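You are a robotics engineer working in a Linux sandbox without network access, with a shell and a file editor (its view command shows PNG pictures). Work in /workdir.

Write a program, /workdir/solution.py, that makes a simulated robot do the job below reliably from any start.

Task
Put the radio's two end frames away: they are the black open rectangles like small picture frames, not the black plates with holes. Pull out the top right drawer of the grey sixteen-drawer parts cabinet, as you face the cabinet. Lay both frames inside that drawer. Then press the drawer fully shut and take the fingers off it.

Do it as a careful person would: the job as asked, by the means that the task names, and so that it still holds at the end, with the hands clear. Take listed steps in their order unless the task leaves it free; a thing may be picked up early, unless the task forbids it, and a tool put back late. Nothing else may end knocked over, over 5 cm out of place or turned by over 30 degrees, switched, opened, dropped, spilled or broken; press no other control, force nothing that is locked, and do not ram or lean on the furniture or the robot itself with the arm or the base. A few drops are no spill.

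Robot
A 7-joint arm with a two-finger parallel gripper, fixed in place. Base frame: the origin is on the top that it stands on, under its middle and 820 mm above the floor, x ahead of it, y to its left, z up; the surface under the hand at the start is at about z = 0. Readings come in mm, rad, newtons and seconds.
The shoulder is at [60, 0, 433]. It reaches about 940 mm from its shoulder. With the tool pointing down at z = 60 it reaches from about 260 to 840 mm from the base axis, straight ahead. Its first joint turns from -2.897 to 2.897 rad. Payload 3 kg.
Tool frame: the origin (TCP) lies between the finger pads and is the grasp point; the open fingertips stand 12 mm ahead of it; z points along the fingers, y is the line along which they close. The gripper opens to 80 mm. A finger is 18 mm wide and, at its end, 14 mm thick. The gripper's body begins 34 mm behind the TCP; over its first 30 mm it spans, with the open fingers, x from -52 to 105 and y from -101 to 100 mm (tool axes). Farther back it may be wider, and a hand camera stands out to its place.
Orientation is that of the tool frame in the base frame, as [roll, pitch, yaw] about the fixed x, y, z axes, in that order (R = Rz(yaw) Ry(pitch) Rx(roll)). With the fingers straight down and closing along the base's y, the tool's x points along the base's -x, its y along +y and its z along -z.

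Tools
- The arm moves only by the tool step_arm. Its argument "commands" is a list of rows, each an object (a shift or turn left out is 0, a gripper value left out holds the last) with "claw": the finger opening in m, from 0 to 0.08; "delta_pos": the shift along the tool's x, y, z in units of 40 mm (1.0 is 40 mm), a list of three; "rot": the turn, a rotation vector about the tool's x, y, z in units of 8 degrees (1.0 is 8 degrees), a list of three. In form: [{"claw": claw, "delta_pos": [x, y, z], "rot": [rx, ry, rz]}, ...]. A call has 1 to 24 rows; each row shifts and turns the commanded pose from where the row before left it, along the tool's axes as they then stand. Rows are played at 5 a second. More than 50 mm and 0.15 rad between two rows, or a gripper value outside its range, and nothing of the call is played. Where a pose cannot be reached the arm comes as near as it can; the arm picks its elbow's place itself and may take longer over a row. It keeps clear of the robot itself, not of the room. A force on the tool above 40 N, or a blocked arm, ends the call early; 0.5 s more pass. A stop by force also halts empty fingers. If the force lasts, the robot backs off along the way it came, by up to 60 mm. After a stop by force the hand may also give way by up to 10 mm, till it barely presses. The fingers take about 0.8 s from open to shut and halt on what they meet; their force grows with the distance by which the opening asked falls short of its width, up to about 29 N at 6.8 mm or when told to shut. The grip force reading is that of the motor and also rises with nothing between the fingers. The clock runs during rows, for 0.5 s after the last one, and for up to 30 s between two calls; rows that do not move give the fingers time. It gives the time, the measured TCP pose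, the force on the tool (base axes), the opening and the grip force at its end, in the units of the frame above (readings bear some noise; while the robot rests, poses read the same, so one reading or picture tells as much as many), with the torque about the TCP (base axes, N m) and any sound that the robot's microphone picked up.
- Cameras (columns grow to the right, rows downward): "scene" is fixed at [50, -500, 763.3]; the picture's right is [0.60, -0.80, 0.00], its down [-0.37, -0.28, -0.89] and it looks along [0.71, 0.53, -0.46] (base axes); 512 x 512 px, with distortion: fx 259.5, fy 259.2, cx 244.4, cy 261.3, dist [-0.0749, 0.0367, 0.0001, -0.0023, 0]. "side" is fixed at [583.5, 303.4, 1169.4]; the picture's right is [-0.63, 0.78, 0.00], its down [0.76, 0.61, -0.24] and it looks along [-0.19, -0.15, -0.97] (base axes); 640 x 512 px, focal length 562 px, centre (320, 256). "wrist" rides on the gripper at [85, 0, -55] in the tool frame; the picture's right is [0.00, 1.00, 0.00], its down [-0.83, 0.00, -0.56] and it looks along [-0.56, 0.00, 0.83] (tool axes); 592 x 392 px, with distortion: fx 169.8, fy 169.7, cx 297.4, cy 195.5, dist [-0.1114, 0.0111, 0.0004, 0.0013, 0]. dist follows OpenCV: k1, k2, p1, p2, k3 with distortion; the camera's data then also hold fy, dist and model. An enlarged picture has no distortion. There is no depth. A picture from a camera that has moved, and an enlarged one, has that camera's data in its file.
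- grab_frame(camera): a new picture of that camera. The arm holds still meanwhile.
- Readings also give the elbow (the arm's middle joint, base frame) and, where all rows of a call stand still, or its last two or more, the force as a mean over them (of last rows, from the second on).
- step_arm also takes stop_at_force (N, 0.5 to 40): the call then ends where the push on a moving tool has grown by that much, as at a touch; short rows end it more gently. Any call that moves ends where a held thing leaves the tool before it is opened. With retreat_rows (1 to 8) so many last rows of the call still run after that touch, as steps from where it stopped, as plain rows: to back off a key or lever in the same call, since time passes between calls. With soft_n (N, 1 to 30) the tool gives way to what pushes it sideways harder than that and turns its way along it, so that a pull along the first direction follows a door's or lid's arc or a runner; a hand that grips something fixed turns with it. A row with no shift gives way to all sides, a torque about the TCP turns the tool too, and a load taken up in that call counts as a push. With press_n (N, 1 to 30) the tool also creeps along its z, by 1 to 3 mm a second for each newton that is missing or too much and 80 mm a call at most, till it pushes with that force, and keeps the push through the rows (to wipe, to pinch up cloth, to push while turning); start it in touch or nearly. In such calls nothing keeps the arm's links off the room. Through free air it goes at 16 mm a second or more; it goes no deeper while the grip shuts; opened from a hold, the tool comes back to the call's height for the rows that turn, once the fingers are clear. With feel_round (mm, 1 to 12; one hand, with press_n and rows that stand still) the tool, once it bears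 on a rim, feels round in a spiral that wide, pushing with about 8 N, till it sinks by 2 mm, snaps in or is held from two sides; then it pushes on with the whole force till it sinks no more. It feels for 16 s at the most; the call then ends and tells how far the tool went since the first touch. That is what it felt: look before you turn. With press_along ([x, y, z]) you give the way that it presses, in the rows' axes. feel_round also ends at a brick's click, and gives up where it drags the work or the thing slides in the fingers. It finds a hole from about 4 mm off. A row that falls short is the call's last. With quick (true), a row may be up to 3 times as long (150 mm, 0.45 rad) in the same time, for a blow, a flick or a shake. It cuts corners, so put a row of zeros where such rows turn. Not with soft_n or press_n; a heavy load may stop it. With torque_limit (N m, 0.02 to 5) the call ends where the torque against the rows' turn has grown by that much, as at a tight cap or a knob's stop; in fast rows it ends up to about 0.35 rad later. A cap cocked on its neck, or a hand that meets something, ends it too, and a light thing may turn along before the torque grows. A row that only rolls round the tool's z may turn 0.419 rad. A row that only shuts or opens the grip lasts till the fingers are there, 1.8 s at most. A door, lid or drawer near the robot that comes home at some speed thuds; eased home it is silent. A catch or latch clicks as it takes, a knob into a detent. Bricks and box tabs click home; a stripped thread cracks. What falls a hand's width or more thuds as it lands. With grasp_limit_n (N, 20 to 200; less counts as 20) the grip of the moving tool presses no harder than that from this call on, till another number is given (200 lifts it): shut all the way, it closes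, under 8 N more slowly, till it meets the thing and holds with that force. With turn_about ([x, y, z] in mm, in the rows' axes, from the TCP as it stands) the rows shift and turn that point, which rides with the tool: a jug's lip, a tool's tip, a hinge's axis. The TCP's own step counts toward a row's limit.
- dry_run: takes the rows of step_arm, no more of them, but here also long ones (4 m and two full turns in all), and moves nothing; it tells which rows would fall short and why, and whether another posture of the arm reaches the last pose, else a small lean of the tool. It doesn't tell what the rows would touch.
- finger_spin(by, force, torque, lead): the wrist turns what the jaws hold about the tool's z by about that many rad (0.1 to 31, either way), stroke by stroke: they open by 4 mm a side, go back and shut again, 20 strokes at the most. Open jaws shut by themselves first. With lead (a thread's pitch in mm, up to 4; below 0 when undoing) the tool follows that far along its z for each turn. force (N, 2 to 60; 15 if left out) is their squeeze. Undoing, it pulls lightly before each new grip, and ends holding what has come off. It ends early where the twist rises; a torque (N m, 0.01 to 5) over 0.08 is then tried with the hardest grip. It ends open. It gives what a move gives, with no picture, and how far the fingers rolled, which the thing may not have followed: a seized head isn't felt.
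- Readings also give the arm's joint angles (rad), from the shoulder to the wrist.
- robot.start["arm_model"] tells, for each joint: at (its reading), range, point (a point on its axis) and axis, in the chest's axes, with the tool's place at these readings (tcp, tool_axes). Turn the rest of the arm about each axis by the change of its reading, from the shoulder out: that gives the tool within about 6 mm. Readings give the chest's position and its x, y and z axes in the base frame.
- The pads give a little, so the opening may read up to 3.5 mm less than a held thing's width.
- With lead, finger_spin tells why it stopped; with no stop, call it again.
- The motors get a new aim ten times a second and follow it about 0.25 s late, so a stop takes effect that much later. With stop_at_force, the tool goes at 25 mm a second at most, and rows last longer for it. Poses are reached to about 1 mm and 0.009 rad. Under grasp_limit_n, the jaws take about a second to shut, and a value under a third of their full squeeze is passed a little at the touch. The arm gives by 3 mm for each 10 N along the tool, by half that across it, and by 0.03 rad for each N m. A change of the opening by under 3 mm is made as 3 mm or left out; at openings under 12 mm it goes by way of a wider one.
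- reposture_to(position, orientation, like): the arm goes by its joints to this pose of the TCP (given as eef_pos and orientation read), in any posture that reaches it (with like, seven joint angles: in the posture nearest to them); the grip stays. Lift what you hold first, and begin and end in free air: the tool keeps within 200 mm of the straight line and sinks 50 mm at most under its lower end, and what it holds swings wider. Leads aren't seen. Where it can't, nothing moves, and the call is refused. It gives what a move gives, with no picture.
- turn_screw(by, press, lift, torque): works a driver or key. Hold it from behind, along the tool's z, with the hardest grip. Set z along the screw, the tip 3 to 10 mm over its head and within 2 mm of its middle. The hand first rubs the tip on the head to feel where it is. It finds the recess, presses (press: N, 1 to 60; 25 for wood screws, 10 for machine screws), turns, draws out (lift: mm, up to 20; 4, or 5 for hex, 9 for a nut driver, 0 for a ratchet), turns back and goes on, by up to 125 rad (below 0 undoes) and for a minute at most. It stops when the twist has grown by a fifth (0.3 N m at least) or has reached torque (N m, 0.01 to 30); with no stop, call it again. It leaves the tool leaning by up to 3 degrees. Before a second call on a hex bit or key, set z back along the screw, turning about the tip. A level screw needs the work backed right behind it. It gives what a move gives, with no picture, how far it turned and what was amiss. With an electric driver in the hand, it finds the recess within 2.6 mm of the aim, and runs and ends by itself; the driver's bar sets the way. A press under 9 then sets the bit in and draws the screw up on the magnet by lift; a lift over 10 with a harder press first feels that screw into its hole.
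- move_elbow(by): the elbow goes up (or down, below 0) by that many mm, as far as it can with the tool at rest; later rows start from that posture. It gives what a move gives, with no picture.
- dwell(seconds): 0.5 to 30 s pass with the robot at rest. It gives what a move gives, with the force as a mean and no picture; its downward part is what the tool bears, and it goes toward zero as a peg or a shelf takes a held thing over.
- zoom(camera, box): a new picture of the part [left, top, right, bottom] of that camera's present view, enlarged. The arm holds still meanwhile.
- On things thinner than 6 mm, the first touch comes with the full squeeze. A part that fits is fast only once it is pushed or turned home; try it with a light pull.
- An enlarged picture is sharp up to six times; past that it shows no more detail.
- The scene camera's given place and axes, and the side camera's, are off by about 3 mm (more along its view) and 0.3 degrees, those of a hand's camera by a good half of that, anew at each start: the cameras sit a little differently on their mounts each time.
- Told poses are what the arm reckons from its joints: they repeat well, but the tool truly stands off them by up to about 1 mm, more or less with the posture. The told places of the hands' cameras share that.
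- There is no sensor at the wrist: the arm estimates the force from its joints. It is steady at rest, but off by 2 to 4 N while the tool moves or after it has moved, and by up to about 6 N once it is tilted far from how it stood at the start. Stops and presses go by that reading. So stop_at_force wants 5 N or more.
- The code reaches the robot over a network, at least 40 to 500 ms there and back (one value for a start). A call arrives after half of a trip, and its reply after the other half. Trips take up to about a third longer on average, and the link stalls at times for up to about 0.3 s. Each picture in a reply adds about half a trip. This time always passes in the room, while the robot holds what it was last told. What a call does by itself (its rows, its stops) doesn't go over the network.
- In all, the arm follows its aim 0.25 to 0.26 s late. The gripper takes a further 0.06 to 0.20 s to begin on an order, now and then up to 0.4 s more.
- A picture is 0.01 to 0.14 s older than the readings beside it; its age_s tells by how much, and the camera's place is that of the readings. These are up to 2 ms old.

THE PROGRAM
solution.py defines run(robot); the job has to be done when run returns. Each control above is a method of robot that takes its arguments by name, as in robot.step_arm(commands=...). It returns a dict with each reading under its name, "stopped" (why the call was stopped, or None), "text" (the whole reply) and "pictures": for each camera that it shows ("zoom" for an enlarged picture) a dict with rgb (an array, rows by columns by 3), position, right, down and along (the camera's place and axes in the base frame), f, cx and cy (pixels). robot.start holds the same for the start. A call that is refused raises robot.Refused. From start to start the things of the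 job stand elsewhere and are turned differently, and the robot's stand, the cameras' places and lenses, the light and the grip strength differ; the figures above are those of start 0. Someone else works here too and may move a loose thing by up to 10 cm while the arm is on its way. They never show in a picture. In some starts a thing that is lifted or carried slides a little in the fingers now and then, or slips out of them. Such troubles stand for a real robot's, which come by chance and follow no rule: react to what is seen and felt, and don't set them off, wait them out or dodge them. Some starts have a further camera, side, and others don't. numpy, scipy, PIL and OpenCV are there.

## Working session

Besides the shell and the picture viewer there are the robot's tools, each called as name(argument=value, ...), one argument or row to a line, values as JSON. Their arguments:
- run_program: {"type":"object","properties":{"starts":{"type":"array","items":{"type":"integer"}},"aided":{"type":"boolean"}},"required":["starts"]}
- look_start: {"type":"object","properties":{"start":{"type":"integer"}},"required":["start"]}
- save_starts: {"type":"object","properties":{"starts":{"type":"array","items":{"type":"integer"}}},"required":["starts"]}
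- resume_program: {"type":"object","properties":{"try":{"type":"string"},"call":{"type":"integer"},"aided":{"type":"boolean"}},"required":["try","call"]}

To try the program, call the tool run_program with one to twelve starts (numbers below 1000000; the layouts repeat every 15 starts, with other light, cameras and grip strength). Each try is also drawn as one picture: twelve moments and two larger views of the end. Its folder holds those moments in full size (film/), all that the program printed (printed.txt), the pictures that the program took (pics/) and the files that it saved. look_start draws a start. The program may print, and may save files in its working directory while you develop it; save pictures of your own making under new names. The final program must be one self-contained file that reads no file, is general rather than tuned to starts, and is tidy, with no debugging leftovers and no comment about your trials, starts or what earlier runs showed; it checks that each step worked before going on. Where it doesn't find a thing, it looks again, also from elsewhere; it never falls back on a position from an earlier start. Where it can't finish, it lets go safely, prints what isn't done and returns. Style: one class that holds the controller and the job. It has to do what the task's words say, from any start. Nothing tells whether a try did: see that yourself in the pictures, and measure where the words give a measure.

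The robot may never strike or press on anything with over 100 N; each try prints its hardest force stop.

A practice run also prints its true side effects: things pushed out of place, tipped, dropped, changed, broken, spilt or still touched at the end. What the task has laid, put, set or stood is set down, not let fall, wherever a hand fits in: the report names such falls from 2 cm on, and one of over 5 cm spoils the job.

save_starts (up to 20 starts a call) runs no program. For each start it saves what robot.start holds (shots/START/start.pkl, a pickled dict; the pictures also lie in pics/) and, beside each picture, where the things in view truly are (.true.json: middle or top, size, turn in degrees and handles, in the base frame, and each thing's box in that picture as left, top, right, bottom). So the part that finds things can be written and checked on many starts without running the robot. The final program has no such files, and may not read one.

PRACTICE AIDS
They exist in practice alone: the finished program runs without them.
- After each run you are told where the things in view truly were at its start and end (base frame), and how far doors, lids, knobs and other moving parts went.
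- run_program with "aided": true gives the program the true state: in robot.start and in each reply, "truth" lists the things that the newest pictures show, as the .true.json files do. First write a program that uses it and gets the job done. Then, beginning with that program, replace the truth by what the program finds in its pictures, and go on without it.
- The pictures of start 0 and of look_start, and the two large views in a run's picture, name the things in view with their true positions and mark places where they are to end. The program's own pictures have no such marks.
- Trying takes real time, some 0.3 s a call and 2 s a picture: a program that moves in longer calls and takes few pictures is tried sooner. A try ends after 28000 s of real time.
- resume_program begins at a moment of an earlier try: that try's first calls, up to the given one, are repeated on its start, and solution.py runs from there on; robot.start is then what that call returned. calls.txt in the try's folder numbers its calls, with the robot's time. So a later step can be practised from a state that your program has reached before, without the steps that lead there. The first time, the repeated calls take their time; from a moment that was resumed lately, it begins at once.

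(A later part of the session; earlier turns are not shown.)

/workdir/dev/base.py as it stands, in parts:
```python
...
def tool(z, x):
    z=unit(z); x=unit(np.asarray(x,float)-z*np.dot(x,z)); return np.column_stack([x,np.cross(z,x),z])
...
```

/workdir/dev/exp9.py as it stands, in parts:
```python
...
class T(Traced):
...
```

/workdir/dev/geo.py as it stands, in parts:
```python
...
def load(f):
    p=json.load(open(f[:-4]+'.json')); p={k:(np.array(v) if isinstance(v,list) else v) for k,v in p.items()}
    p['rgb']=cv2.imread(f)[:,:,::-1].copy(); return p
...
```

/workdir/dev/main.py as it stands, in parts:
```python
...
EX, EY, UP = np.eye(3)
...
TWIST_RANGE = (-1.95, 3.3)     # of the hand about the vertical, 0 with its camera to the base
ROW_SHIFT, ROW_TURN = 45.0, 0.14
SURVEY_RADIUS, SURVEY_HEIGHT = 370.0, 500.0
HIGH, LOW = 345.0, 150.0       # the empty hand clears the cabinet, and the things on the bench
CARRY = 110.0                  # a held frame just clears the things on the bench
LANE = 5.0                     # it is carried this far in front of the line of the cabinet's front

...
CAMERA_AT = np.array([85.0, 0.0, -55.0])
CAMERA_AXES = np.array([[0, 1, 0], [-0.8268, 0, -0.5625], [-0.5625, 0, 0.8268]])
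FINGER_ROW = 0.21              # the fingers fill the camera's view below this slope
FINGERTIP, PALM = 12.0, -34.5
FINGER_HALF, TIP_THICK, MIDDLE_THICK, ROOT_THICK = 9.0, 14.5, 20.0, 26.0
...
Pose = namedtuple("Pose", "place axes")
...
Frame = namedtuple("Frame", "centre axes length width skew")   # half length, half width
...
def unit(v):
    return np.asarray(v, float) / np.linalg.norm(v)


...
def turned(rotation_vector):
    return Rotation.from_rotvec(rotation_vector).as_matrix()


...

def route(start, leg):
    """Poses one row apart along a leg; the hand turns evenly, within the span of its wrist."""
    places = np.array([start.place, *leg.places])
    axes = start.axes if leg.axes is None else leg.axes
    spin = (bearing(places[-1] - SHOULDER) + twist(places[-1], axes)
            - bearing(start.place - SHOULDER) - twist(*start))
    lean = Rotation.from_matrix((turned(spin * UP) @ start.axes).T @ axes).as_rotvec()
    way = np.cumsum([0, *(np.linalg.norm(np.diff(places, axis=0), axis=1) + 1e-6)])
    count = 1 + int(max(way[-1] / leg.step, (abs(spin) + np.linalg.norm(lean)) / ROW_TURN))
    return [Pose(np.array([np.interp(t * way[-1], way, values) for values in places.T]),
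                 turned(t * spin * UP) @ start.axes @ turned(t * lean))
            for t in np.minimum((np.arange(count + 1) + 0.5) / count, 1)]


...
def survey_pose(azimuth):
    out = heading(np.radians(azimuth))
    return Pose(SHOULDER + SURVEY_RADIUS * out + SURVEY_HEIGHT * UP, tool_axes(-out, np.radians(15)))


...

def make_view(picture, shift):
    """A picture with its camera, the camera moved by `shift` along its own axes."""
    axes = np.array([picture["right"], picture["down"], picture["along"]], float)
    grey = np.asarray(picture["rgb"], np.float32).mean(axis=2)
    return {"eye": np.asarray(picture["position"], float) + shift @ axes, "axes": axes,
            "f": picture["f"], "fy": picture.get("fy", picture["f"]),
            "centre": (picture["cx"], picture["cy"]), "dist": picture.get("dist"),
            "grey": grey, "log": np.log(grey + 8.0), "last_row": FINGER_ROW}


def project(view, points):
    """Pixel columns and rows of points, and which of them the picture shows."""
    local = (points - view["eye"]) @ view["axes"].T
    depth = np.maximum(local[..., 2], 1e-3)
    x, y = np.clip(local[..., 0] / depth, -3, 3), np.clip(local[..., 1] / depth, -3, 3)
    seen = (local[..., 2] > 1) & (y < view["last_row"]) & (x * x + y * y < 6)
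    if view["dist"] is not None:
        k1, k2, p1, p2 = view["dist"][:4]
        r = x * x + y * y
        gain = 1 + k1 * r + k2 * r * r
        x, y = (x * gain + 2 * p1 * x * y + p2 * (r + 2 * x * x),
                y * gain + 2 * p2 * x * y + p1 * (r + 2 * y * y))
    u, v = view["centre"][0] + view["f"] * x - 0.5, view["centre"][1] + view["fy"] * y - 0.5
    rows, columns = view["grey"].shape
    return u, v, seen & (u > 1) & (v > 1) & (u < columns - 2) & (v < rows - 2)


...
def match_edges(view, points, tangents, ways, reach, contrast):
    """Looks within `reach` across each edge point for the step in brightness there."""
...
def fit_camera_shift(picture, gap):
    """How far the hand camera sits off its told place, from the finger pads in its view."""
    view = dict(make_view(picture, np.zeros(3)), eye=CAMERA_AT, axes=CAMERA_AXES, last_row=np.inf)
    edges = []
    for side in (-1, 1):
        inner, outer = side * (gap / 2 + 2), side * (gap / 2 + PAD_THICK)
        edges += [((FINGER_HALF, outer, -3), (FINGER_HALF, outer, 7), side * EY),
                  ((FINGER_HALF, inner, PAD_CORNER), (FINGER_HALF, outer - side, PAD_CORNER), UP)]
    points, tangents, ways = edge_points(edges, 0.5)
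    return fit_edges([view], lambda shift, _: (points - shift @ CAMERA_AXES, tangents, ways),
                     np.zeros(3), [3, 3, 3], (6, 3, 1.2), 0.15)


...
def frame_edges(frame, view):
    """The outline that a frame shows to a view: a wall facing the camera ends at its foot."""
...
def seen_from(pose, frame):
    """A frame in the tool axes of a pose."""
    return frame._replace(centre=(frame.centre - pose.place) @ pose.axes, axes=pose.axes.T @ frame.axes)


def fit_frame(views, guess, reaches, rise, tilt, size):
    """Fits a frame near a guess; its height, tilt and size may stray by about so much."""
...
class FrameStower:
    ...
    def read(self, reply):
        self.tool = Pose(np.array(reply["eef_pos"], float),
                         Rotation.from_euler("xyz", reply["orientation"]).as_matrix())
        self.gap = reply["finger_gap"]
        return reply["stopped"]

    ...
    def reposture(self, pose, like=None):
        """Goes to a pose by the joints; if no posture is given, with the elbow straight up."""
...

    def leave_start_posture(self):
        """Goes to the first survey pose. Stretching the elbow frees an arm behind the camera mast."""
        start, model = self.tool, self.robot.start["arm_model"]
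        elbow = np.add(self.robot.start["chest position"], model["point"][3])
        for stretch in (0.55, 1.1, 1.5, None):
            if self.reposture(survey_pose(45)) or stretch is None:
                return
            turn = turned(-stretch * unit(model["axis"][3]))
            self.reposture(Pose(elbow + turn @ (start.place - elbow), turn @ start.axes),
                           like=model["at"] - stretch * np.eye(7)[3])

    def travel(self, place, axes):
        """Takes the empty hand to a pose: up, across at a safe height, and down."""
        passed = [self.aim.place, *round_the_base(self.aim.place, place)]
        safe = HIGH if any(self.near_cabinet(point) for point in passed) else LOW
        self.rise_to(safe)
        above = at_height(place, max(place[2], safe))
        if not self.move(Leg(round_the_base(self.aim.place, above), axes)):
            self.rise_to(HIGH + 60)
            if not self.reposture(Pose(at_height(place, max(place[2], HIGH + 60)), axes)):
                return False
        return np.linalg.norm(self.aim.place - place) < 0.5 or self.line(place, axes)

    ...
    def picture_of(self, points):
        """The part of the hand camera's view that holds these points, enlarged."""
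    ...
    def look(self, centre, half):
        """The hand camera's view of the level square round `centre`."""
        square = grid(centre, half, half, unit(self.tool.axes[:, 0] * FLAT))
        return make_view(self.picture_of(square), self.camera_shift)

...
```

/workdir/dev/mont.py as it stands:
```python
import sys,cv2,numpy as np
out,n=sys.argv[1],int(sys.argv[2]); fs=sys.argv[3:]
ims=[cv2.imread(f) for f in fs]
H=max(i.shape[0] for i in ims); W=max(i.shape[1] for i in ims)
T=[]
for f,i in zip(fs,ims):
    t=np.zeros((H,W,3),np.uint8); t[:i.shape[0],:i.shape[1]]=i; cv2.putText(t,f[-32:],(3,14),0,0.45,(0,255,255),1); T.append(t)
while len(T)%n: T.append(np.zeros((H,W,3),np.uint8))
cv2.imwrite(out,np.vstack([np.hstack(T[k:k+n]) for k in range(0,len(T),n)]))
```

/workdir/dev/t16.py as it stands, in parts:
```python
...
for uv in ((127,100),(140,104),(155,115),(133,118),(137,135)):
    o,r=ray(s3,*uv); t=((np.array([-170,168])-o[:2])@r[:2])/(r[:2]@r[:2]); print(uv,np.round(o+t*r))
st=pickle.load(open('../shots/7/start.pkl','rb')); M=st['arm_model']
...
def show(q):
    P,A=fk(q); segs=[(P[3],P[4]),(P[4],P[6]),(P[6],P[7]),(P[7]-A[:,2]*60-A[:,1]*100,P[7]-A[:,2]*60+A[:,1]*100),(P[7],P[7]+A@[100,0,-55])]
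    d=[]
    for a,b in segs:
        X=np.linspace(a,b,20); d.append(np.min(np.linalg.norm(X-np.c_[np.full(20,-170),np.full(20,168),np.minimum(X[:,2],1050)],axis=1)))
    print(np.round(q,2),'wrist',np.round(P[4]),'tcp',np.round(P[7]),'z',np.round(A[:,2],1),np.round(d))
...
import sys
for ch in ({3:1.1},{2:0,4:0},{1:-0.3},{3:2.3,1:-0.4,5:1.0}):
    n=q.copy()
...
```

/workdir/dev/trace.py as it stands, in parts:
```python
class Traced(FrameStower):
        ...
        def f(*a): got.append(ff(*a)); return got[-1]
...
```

View /workdir/dev/m.png

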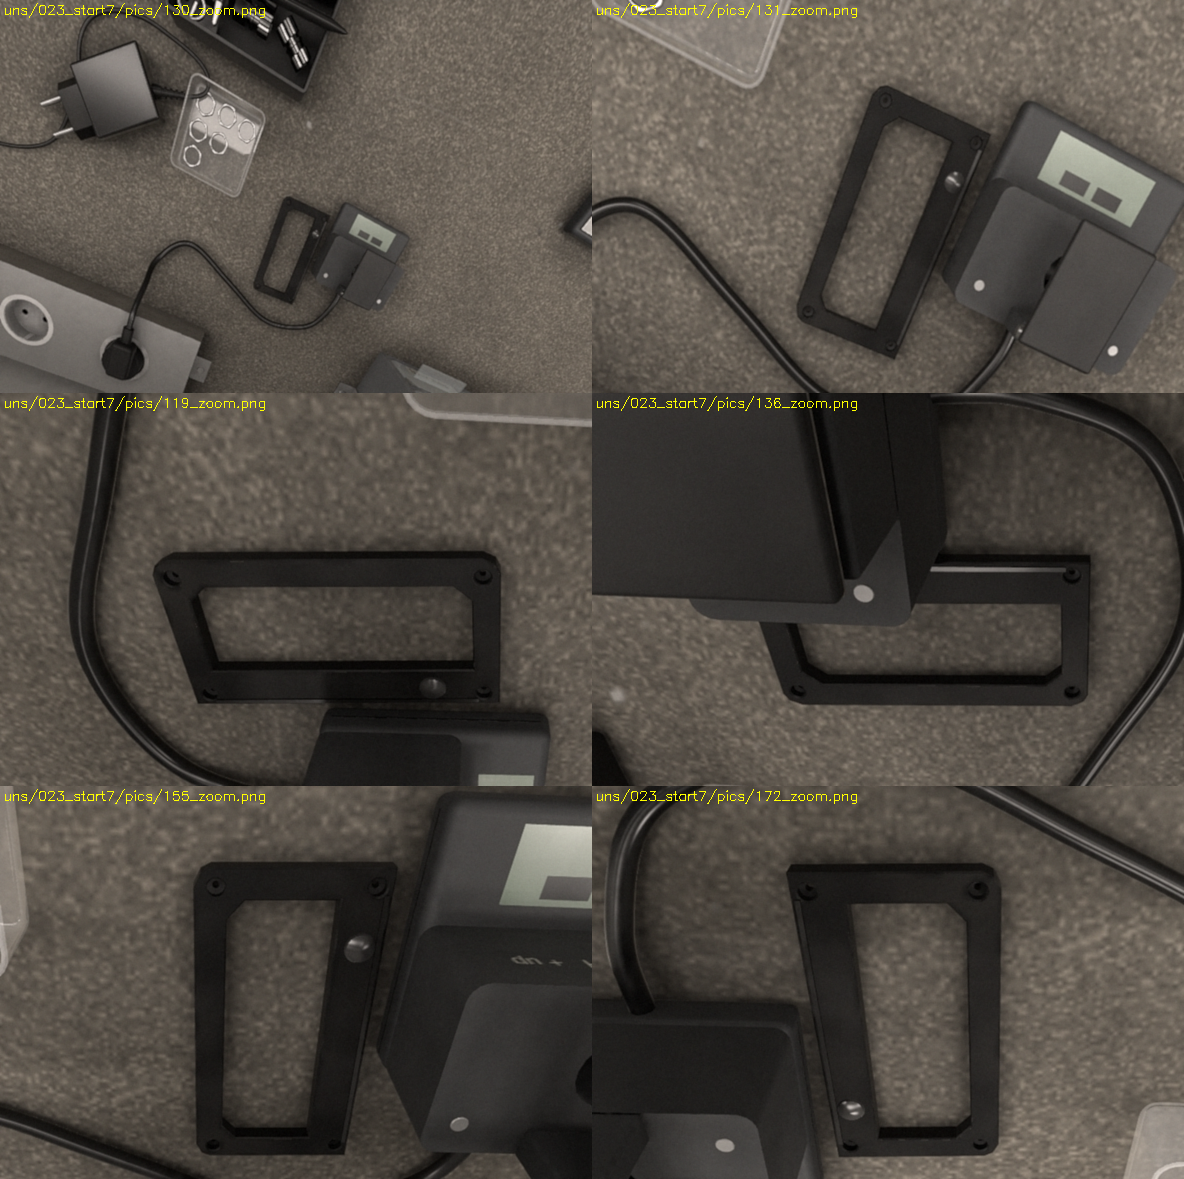

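```bash
cd /workdir; for d in runs/008_start1 runs/009_start1 runs/01[0-5]_start1 runs/016_start8 runs/017_start8; do echo "== $d"; cut -c1-420 $d/printed.txt | head -14; done; ls runs/015_start1
```

```text
== runs/008_start1
cabinet [248.1 691.7  -1.1] 224.9022054712081 [(np.float64(1.0), 467.0, 367.0, 5.0), (np.float64(1.0), 441.0, 149.0, 5.0), (np.float64(0.79), -58.0, 483.0, 27.0)]
frame [467.  367.5   4.1]
grasp [492.8 338.8   4. ] 14.1 7.1 True 0.09
hover [-0.  -0.2 -0. ] 0.9568965517241379
depth 3.5429080115207796 [ 0.1  0.4 -8.5]
gap 6.1
carried False 0.0
frame [384.9 474.7   7.4]
grasp [362.9 471.8   9.3] 17.4 11.5 False 1.44
hover [-0.  -0.2 -0. ] 0.9482758620689655
depth 8.700928642583145 [-0.5 -0.6 -3.3]
gap 10.6
carried True 10.4
in hand [ 15.3 -15.9   5.1] [ 15.9 -17.2   3.4] [-5.5  0.8 -0.8] 0.9166666666666666
== runs/009_start1
start 0 [452.7 162.   44. ] 10.4 None (array([ 0.1, 17.5,  9.9]), -42.0, [86.0, 48.0, 5.0])
0 0 [452.1 162.2  94.4] 10.4 None (array([ 0.6, 17.3,  9.3]), -42.0, [86.0, 48.0, 5.0])
1 0 [452.  161.8 145. ] 10.4 None (array([ 0.5, 16.9,  9.9]), -42.0, [86.0, 48.0, 5.0])
2 0 [451.5 222.9 144.2] 10.4 None (array([ 0.2, 17.3, 10.1]), -42.0, [86.0, 48.0, 5.0])
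3 0 [451.7 162.5 144.6] 10.4 None (array([ 0.4, 17.9,  9.5]), -42.0, [86.0, 48.0, 5.0])
4 0 [451.8 162.7  94. ] 10.4 None (array([ 0.5, 18.1,  9.9]), -42.0, [86.0, 48.0, 5.0])
time: 196.8
eef_pos: [452.4, 161.6, 43.7]
orientation: [-3.138, 0.005, -0.735]
contact_force: [-0.3, 1.8, 1.2]
ft_torque: [-0.19, -0.09, 0.22]
finger_gap: 0.0
grip_force: 20.0
joint angles: [0.333, 0.649, 0.007, 2.496, -0.225, -0.003, -1.843]
== runs/010_start1
start 43 10.6 [ 15.4 -17.4   4.8] 140.0
0 143 10.4 [ 15.4 -17.2   3.9] 140.0
1 222 10.4 [ 15.5 -17.3   4.5] 140.0
2 143 10.4 [ 15.1 -16.5   3.9] 140.0
3 223 10.4 [ 15.3 -17.3   3.7] 140.0
4 142 10.4 [ 15.7 -16.7   3.6] 140.0
5 223 10.4 [ 15.2 -17.5   3.9] 140.0
6 142 10.4 [ 15.2 -17.2   3.5] 140.0
7 223 10.4 [ 14.9 -17.2   3.7] 140.0
8 143 10.4 [ 15.2 -16.7   3.9] 140.0
9 223 10.4 [ 15.  -17.2   4. ] 140.0
10 142 10.4 [ 15.3 -16.5   3.2] 140.0
11 223 10.4 [ 14.9 -17.2   4. ] 140.0
12 143 10.4 [ 15.8 -16.5   3.9] 140.0
== runs/011_start1
.124, -0.141, 2.15, 0.007, 0.866, -0.187]
elbow: [145.0, 85.9, 736.9]
joints allow a turn about the tool's z of: [2.269, -3.491]
chest position: [0.1, -0.1, 433.0]
chest axes: [[1.0, 0.0, 0.0], [0.0, 1.0, 0.0], [0.0, 0.0, 1.0]]
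heard: thud
stopped in row 5: the held thing left the tool; the commanded pose is now the measured one
== runs/012_start1
, 2.1, -0.4]
ft_torque: [-0.29, -0.23, 0.14]
finger_gap: 10.4
grip_force: 27.8
joint angles: [0.681, 0.255, 0.695, 2.039, -0.211, 0.911, 0.585]
elbow: [137.0, 129.9, 722.9]
joints allow a turn about the tool's z of: [1.571, -4.712]
chest position: [0.1, -0.1, 433.0]
chest axes: [[1.0, 0.0, 0.0], [0.0, 1.0, 0.0], [0.0, 0.0, 1.0]]
== runs/014_start1
0 0.0 [-4.  16.1 44.7] [ 1.   4.3 -5.1] 0.12
3 0.0 [-1.1 17.3 35.8] [-5.5  0.2 -4.1] 0.17
6 0.0 [-0.6 20.4 43.1] [3.6 7.1 0. ] 0.13
9 0.0 [-1.1 17.3 37.4] [-1.9 -4.1 -4.9] 0.13
12 0.0 [-2.6 20.6 42.5] [2.3 7.3 0.1] 0.18
15 0.0 [-2.5 20.7 38.3] [-3.5  3.3 -3.7] 0.18
18 0.0 [-1.2 18.1 36.6] [-1.2 -0.5  4.3] 0.1
21 0.0 [-2.8 17.7 38.8] [-2.  -0.4 -8.7] 0.11
24 0.0 [-1.5 15.9 37.9] [ 0.8 -2.4 -2. ] 0.09
27 0.0 [-3.6 13.9 39.9] [-2.7 -2.8 -0.5] 0.23
== runs/015_start1
grasp [493.0, 339.0, 3.0] 14 7.1 hand 9.1 [-0.9  0.1 -0. ] laid True 6.1
grasp [453.0, 162.0, 5.0] 1 11.4 hand 8.3 [-0.1 -0.3 -0.2] laid True 10.4
== runs/016_start8
grasp [550.0, 271.0, 6.0] 0 11.4 let go
grasp [550.0, 271.0, 7.0] 0 11.4 let go
grasp [555.0, 273.0, 6.0] 0 11.4 hand 6.8 [-0.5 -0.8 -0.1] laid True 10.9
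grasp [455.0, 163.0, 5.0] 1 11.4 hand 8.9 [-2.   0.4 -0.2] laid True 10.5
== runs/017_start8
grasp [454.0, 163.0, 6.0] 1 11.3 let go
grasp [457.0, 172.0, 6.0] 1 11.3 let go
grasp [463.0, 170.0, 6.0] 0 11.6 hand 8.6 [-0.4 -0.2 -0.1] laid True 10.5
grasp [550.0, 271.0, 7.0] 0 11.4 hand 6.2 [-1.5 -1.8  0.2] laid True 10.9
calls.txt
film
film.png
pics
printed.txt
solution.py
```

```bash
cd /workdir/dev; python - <<'E'
from ds import *
out=[]
for d in ('../runs/023_start10','../runs/023_start9'):
    fs=[f for f in sorted(glob.glob(d+'/pics/*zoom.json')) if 155<json.load(open(f))['position'][2]<175]
    print([f[-13:-10] for f in fs])
    out+=[f[:-5]+'.png' for f in (fs[-1:] if '10' in d[-3:] else fs[-4:])]
fs=[f for f in sorted(glob.glob(d+'/pics/*zoom.json')) if json.load(open(f))['position'][2]<155]
out.append(fs[3][:-5]+'.png')
os.system('python mont.py m.png 2 '+' '.join(out))
E
```

```text
['061', '141', '193', '225']
['061', '136', '167', '226']
```

View /workdir/dev/m.png

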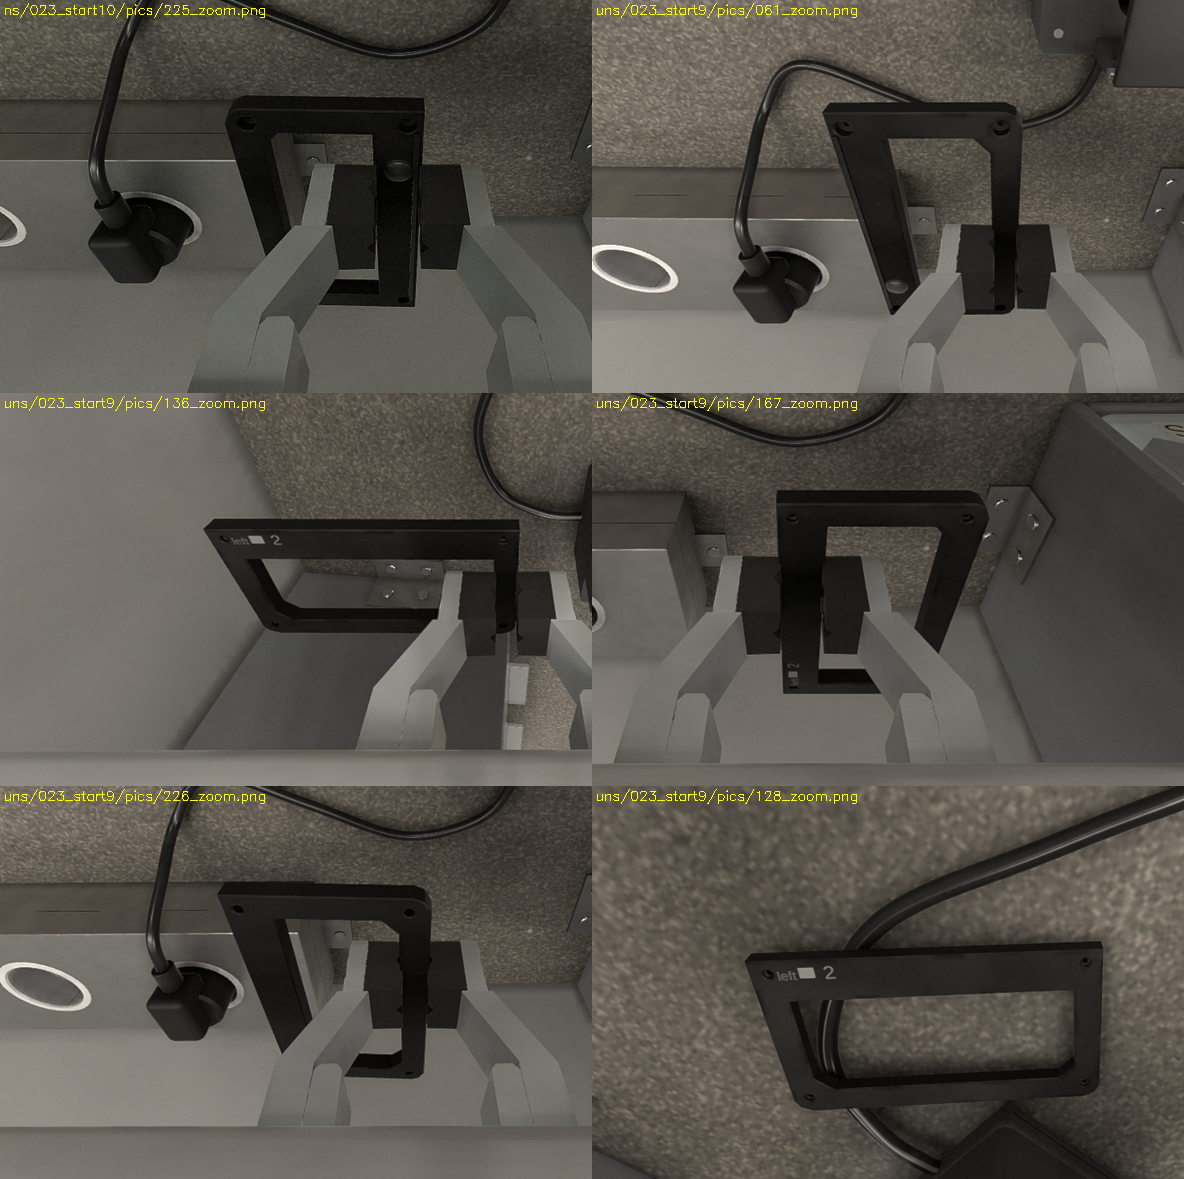

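```bash
cd /workdir/dev; cat > t22.py <<'E'
from ds import *
ims=[]
for d,n,g in (('023_start10',225,(-8,-17,9.5,0,2)),('023_start9',226,(0,-19,4,0,2)),('023_start9',136,(0,-39,5,90,-2)),('023_start9',61,(10,-19,9.5,0,2))):
    shift,_=fit_camera_shift(load(f'../runs/{d}/pics/004_zoom.png'),80.1)
    p=load(f'../runs/{d}/pics/%03d_zoom.png'%n); v=make_view(p,shift)
    A=np.array([p['right'],p['down'],p['along']]).T@CAMERA_AXES; tool=Pose(p['position']-A@CAMERA_AT,A)
    best=None
    for dx in (-12,-6,0,6,12):
      for sk in (-2,2):
        f=Frame(tool.place+A@[g[0]+dx,g[1],g[2]],A@np.diag([1,-1,-1.])@turned(np.radians(g[3])*UP),42.6,23.0,sk)
        r=fit_frame([v],f,(6,3,1.5),1.5,0.06,1)
        if best is None or r[1]>best[1]: best=r
    f,sh=best; s=seen_from(tool,f); print(n,np.round(s.centre,1),np.round(f[2:],1),round(sh,2),np.degrees(np.arccos(-s.axes[2,2])))
    P,Tn,W=frame_edges(f,v); found,ac,strong,seen=match_edges(v,P,Tn,W,1.5,0.15); u,w,_=project(v,P)
    gap=np.abs(np.sum((np.c_[u,w]-found)*ac,axis=1)); im=np.clip(p['rgb'][:,:,::-1]*1.6,0,255).astype('u1').copy()
    for k in range(len(P)): cv2.circle(im,(int(u[k]),int(w[k])),2,(255,0,0) if not seen[k] else (0,255,0) if strong[k] and gap[k]<.75 else (0,0,255),-1)
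    ims.append(im)
cv2.imwrite('m.png',np.vstack([np.hstack(ims[:2]),np.hstack(ims[2:])]))
E
python t22.py
```

```text
225 [-16.7 -16.9   9.7] [42.6 23.  -2. ] 0.6 0.775699472895747
226 [-10.  -22.5   3.6] [42.6 23.1 -2. ] 0.65 1.0200869969600412
136 [  6.4 -39.    5. ] [42.6 23.  -2. ] 1.0 0.9703781794997246
61 [  4.5 -18.8   9.5] [42.6 22.5 -1.9] 1.0 nan/workdir/dev/t22.py:13: RuntimeWarning: invalid value encountered in arccos
  f,sh=best; s=seen_from(tool,f); print(n,np.round(s.centre,1),np.round(f[2:],1),round(sh,2),np.degrees(np.arccos(-s.axes[2,2])))
```

View /workdir/dev/m.png

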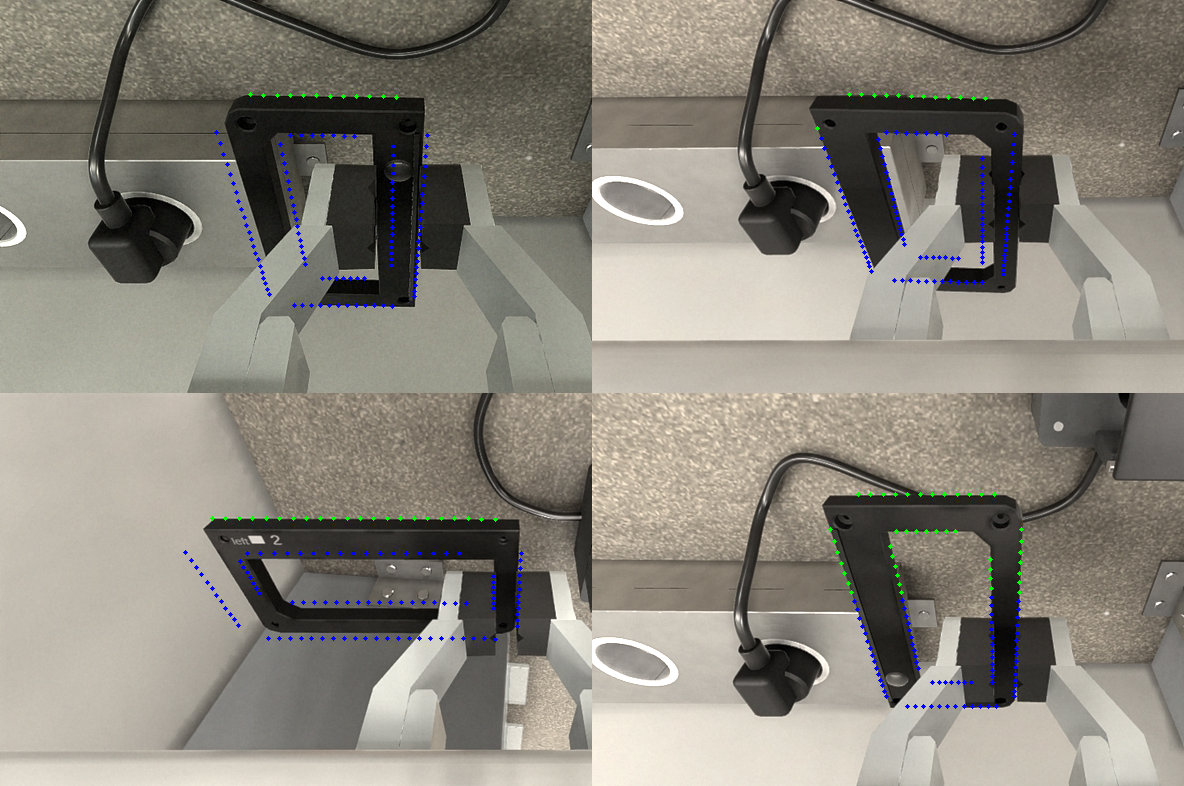

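```bash
cd /workdir/dev; python - <<'E'
s=open('t16.py').read()
s=s[:s.index('for ch in')]+'''
for n in ([0.7,-1.1,0.8,1.7,0.7,2.1,1.2],[0.8,-1.1,0.9,1.1,0.6,2.0,1.2],[1.2,-1.0,0.9,0.7,0.4,1.6,1.0],[1.2,-0.9,0.2,0.6,0,1.3,0.6],[0.5,-0.7,0,0.7,0,1.3,0.3],[0.5,-0.3,0,1.2,0,1.3,0],[0.78,-0.76,0,2.65,0,1.0,0]):
    n=np.array(n)
    for t in np.linspace(0,1,3)[:-1]: show(q+(n-q)*t)
    q=n
show(q)
'''
s=s.replace("np.minimum(X[:,2],1050)","np.minimum(X[:,2],950)").replace("; print(uv,np.round(o+t*r))","")
open('t16b.py','w').write(s)
E
python t16b.py
```

```text
[ 0.68 -1.12  0.76  2.28  0.69  1.78  1.24] wrist [-111.  242.  767.] tcp [-82. 326. 560.] z [ 0.  0. -1.] [ 45.  95. 180. 105. 158.]
[ 0.69 -1.11  0.78  1.99  0.7   1.94  1.22] wrist [-198.  214.  834.] tcp [-174.  308.  632.] z [ 0.1  0.  -1. ] [ 25.  54. 137.  43. 137.]
[ 0.7 -1.1  0.8  1.7  0.7  2.1  1.2] wrist [-282.  156.  885.] tcp [-258.  260.  687.] z [ 0.1  0.1 -1. ] [108. 110. 128.  55. 128.]
[ 0.75 -1.1   0.85  1.4   0.65  2.05  1.2 ] wrist [-373.   56.  906.] tcp [-355.  209.  741.] z [ 0.2  0.4 -0.9] [220. 207. 189. 146. 189.]
[ 0.8 -1.1  0.9  1.1  0.6  2.   1.2] wrist [-432.  -71.  903.] tcp [-444.  118.  782.] z [ 0.2  0.6 -0.8] [297. 313. 278. 245. 278.]
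[ 1.   -1.05  0.9   0.9   0.5   1.8   1.1 ] wrist [-394. -225.  920.] tcp [-486.  -27.  866.] z [-0.1  0.8 -0.5] [345. 411. 371. 327. 371.]
[ 1.2 -1.   0.9  0.7  0.4  1.6  1. ] wrist [-304. -361.  931.] tcp [-467. -207.  948.] z [-0.5  0.8 -0.2] [376. 520. 478. 421. 478.]
[ 1.2  -0.95  0.55  0.65  0.2   1.45  0.8 ] wrist [-215. -347.  996.] tcp [-310. -183. 1117.] z [-0.3  0.9  0.2] [371. 480. 413. 393. 413.]
[ 1.2 -0.9  0.2  0.6  0.   1.3  0.6] wrist [-125. -348. 1033.] tcp [-121. -217. 1215.] z [0.1 0.8 0.5] [374. 515. 470. 490. 409.]
[ 0.85 -0.8   0.1   0.65  0.    1.3   0.45] wrist [-163. -216. 1079.] tcp [ -79.  -87. 1243.] z [0.5 0.7 0.4] [311. 403. 399. 397. 311.]
[ 0.5 -0.7  0.   0.7  0.   1.3  0.3] wrist [-136. -107. 1112.] tcp [  19.  -23. 1252.] z [0.8 0.5 0.3] [258. 321. 378. 354. 304.]
[ 0.5  -0.5   0.    0.95  0.    1.3   0.15] wrist [  72.    7. 1131.] tcp [ 264.  112. 1181.] z [ 0.9  0.5 -0.2] [261. 343. 440. 424. 399.]
[ 0.5 -0.3  0.   1.2  0.   1.3  0. ] wrist [ 266.  113. 1063.] tcp [ 458.  218. 1012.] z [ 0.7  0.4 -0.6] [279. 454. 570. 558. 538.]
[ 0.64 -0.53  0.    1.92  0.    1.15  0.  ] wrist [281. 164. 896.] tcp [432. 277. 774.] z [ 0.5  0.3 -0.8] [272. 451. 562. 543. 513.]
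[ 0.78 -0.76  0.    2.65  0.    1.    0.  ] wrist [225. 164. 677.] tcp [323. 260. 498.] z [ 0.2  0.2 -1. ] [281. 395. 481. 439. 414.]
```

```bash
cd /workdir/dev; python - <<'E'
import re
s=open('t16b.py').read()
s=re.sub(r'for n in \(.*\):\n','for n in ([0.7,-1.1,0.8,1.7,0.7,1.4,1.2],[1.0,-1.0,0.9,1.0,0.5,1.7,1.0],[1.1,-1.0,0.6,0.8,0.2,2.2,0.6],[0.2,-0.9,0,1.0,0,2.0,0],[0.2,-0.4,0,1.6,0,1.5,0],[0.78,-0.76,0,2.65,0,1.0,0]):\n',s)
s=s.replace("np.linspace(0,1,3)","np.linspace(0,1,4)")
open('t16b.py','w').write(s)
E
python t16b.py | cut -c44-
```

```text
 wrist [-111.  242.  767.] tcp [-82. 326. 560.] z [ 0.  0. -1.] [ 45.  95. 180. 105. 158.]
 wrist [-169.  227.  814.] tcp [-136.  361.  637.] z [ 0.1  0.2 -1. ] [  4.  59. 171.  94. 178.]
 wrist [-227.  198.  853.] tcp [-203.  376.  718.] z [ 0.1  0.5 -0.9] [ 51.  64. 165.  95. 200.]
[-282.  156.  885.] tcp [-281.  364.  799.] z [ 0.1  0.7 -0.7] [108. 112. 172. 111. 223.]
 wrist [-346.   66.  913.] tcp [-377.  274.  834.] z [ 0.   0.7 -0.7] [198. 195. 210. 136. 233.]
 wrist [-381.  -44.  932.] tcp [-444.  160.  862.] z [-0.1  0.8 -0.6] [280. 279. 274. 198. 274.]
[-382. -165.  942.] tcp [-476.   31.  885.] z [-0.2  0.8 -0.6] [333. 362. 335. 273. 335.]
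 wrist [-348. -205.  963.] tcp [-412.    4.  912.] z [-0.   0.8 -0.5] [344. 345. 293. 262. 293.]
 wrist [-312. -246.  979.] tcp [-345.  -28.  933.] z [ 0.1  0.9 -0.5] [353. 337. 263. 273. 263.]
[-276. -286.  989.] tcp [-276.  -65.  945.] z [ 0.2  0.8 -0.5] [361. 344. 256. 303. 256.]
 wrist [-272. -162. 1033.] tcp [-177.   39. 1003.] z [ 0.5  0.7 -0.5] [306. 232. 139. 183. 139.]
 wrist [-228.  -80. 1066.] tcp [ -53.   59. 1041.] z [ 0.7  0.5 -0.5] [250. 216. 184. 135. 166.]
[-175.  -48. 1084.] tcp [  43.   -3. 1056.] z [ 0.8  0.2 -0.5] [210. 253. 277. 214. 229.]
 wrist [  10.  -10. 1103.] tcp [ 219.   32. 1031.] z [ 0.7  0.1 -0.7] [214. 296. 379. 350. 327.]
 wrist [ 186.   26. 1063.] tcp [377.  64. 950.] z [ 0.6  0.1 -0.8] [230. 400. 508. 494. 454.]
[335.  56. 972.] tcp [500.  89. 823.] z [ 0.4  0.1 -0.9] [255. 518. 634. 625. 568.]
 wrist [322. 109. 884.] tcp [468. 169. 724.] z [ 0.3  0.1 -0.9] [251. 495. 604. 585. 535.]
 wrist [283. 148. 784.] tcp [406. 230. 614.] z [ 0.3  0.2 -1. ] [267. 453. 552. 523. 482.]
 wrist [225. 164. 677.] tcp [323. 260. 498.] z [ 0.2  0.2 -1. ] [281. 395. 481. 439. 414.]
```

```bash
cd /workdir/dev; python - <<'E'
import re
s=open('t16b.py').read()
s=re.sub(r'for n in \(.*\):\n','for n in ([0.7,-1.1,0.8,1.7,0.7,1.4,1.2],[1.1,-1.0,0.9,1.0,0.5,1.7,1.0],[1.1,-1.0,0.1,0.9,0,2.2,0.4],[0.9,-0.4,0,1.4,0,1.6,0],[0.78,-0.76,0,2.65,0,1.0,0]):\n',s)
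open('t16b.py','w').write(s)
E
python t16b.py | cut -c44- | tail -13
python - <<'E'
s=open('main.py').read()
def rep(a,b,n=1):
    global s
    assert s.count(a)==n,(a,s.count(a)); s=s.replace(a,b)
def between(a,b,new):
    global s
    i=s.index(a); j=s.index(b,i); s=s[:i]+new+s[j:]
# mast
rep('''ROW_SHIFT, ROW_TURN = 45.0, 0.14
''','''ROW_SHIFT, ROW_TURN = 45.0, 0.14
# Postures that lead from behind the camera mast, round its back and over the shoulder.
ROUND_THE_MAST = ((0.7, -1.1, 0.8, 1.7, 0.7, 1.4, 1.2), (1.1, -1.0, 0.9, 1.0, 0.5, 1.7, 1.0),
                  (1.1, -1.0, 0.1, 0.9, 0.0, 2.2, 0.4), (0.9, -0.4, 0.0, 1.4, 0.0, 1.6, 0.0))
''')
rep('''def route(start, leg):''','''def posture_pose(reading, joints):
    """The tool's pose at these joint angles, by the arm model of a reading."""
    model = reading["arm_model"]
    place, axes = np.array(model["tcp"]), np.transpose(model["tool_axes"])
    for k in reversed(range(len(joints))):
        turn = turned((joints[k] - model["at"][k]) * unit(model["axis"][k]))
        place, axes = model["point"][k] + turn @ (place - model["point"][k]), turn @ axes
    return Pose(place + reading["chest position"], Rotation.from_matrix(axes).as_matrix())


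def route(start, leg):''')
between('    def leave_start_posture(self):','    def travel','''    def leave_start_posture(self):
        """Goes to the first survey pose, the long way if the forearm is behind the camera mast."""
        if not self.reposture(survey_pose(45)):
            for joints in ROUND_THE_MAST:
                if not self.reposture(posture_pose(self.robot.start, joints), like=joints):
                    break
            self.reposture(survey_pose(45))

''')
# mask
rep('''FINGER_ROW = 0.21              # the fingers fill the camera's view below this slope
''','''FINGER_ROW, PALM_ROW = 0.21, 0.72   # the slopes at which they begin in the camera's view
''')
rep('''def make_view(picture, shift):
    """A picture with its camera, the camera moved by `shift` along its own axes."""''','''def make_view(picture, shift, gap=np.inf):
    """A picture with its camera, moved by `shift` along its own axes, and the fingers' gap."""''')
rep('''"last_row": FINGER_ROW}''','''"gap": gap}''')
rep('''    seen = (local[..., 2] > 1) & (y < view["last_row"]) & (x * x + y * y < 6)
''','''    fingers = (y > FINGER_ROW) & (np.abs(x) < 0.2 + view["gap"] / 170 + np.maximum(0.6 * y - 0.25, 0))
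    seen = (local[..., 2] > 1) & ~fingers & (y < PALM_ROW) & (x * x + y * y < 6)
''')
rep('''dict(make_view(picture, np.zeros(3)), eye=CAMERA_AT, axes=CAMERA_AXES, last_row=np.inf)''','''dict(make_view(picture, np.zeros(3), -np.inf), eye=CAMERA_AT, axes=CAMERA_AXES)''')
rep("return make_view(self.picture_of(square), self.camera_shift)","return make_view(self.picture_of(square), self.camera_shift, self.gap)")
open('main.py','w').write(s)
E
sed -i 's/v=make_view(p,shift)/v=make_view(p,shift,10)/' t22.py; python t22.py 2>/dev/null
```

```text
[-282.  156.  885.] tcp [-281.  364.  799.] z [ 0.1  0.7 -0.7] [108. 112. 172. 111. 223.]
 wrist [-348.   53.  913.] tcp [-386.  260.  834.] z [-0.   0.7 -0.7] [208. 202. 215. 141. 235.]
 wrist [-377.  -74.  932.] tcp [-454.  126.  862.] z [-0.1  0.8 -0.6] [299. 296. 287. 215. 287.]
[-363. -208.  942.] tcp [-476.  -22.  885.] z [-0.2  0.8 -0.6] [356. 390. 360. 301. 360.]
 wrist [-286. -221.  997.] tcp [-334.   -3.  968.] z [-0.   0.9 -0.5] [360. 313. 237. 245. 237.]
 wrist [-204. -249. 1032.] tcp [-178.  -26. 1015.] z [ 0.2  0.9 -0.4] [369. 303. 205. 260. 205.]
[-125. -290. 1046.] tcp [ -33.  -87. 1017.] z [ 0.4  0.8 -0.5] [382. 366. 298. 277. 298.]
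 wrist [ -38. -114. 1104.] tcp [  67.   74. 1039.] z [ 0.4  0.7 -0.6] [322. 297. 270. 210. 246.]
 wrist [  77.   49. 1099.] tcp [188. 217. 999.] z [ 0.4  0.5 -0.8] [276. 312. 345. 289. 291.]
[ 204.  181. 1033.] tcp [317. 324. 901.] z [ 0.3  0.4 -0.9] [285. 383. 471. 435. 421.]
 wrist [231. 199. 932.] tcp [341. 326. 783.] z [ 0.3  0.3 -0.9] [284. 402. 499. 465. 442.]
 wrist [239. 193. 810.] tcp [344. 305. 645.] z [ 0.2  0.2 -0.9] [283. 410. 503. 467. 441.]
 wrist [225. 164. 677.] tcp [323. 260. 498.] z [ 0.2  0.2 -1. ] [281. 395. 481. 439. 414.]
225 [-17.4 -15.   10.1] [42.6 22.9  2.4] 1.0 1.4128232713602837
226 [-10.3 -22.3   3.6] [42.6 23.1 -2.1] 1.0 1.8670503763949997
136 [ -1.  -39.5  12.1] [43.2 24.   1.7] 1.0 1.4068796601071307
61 [  4.5 -18.8   9.4] [42.6 22.5 -2. ] 1.0 nan
```

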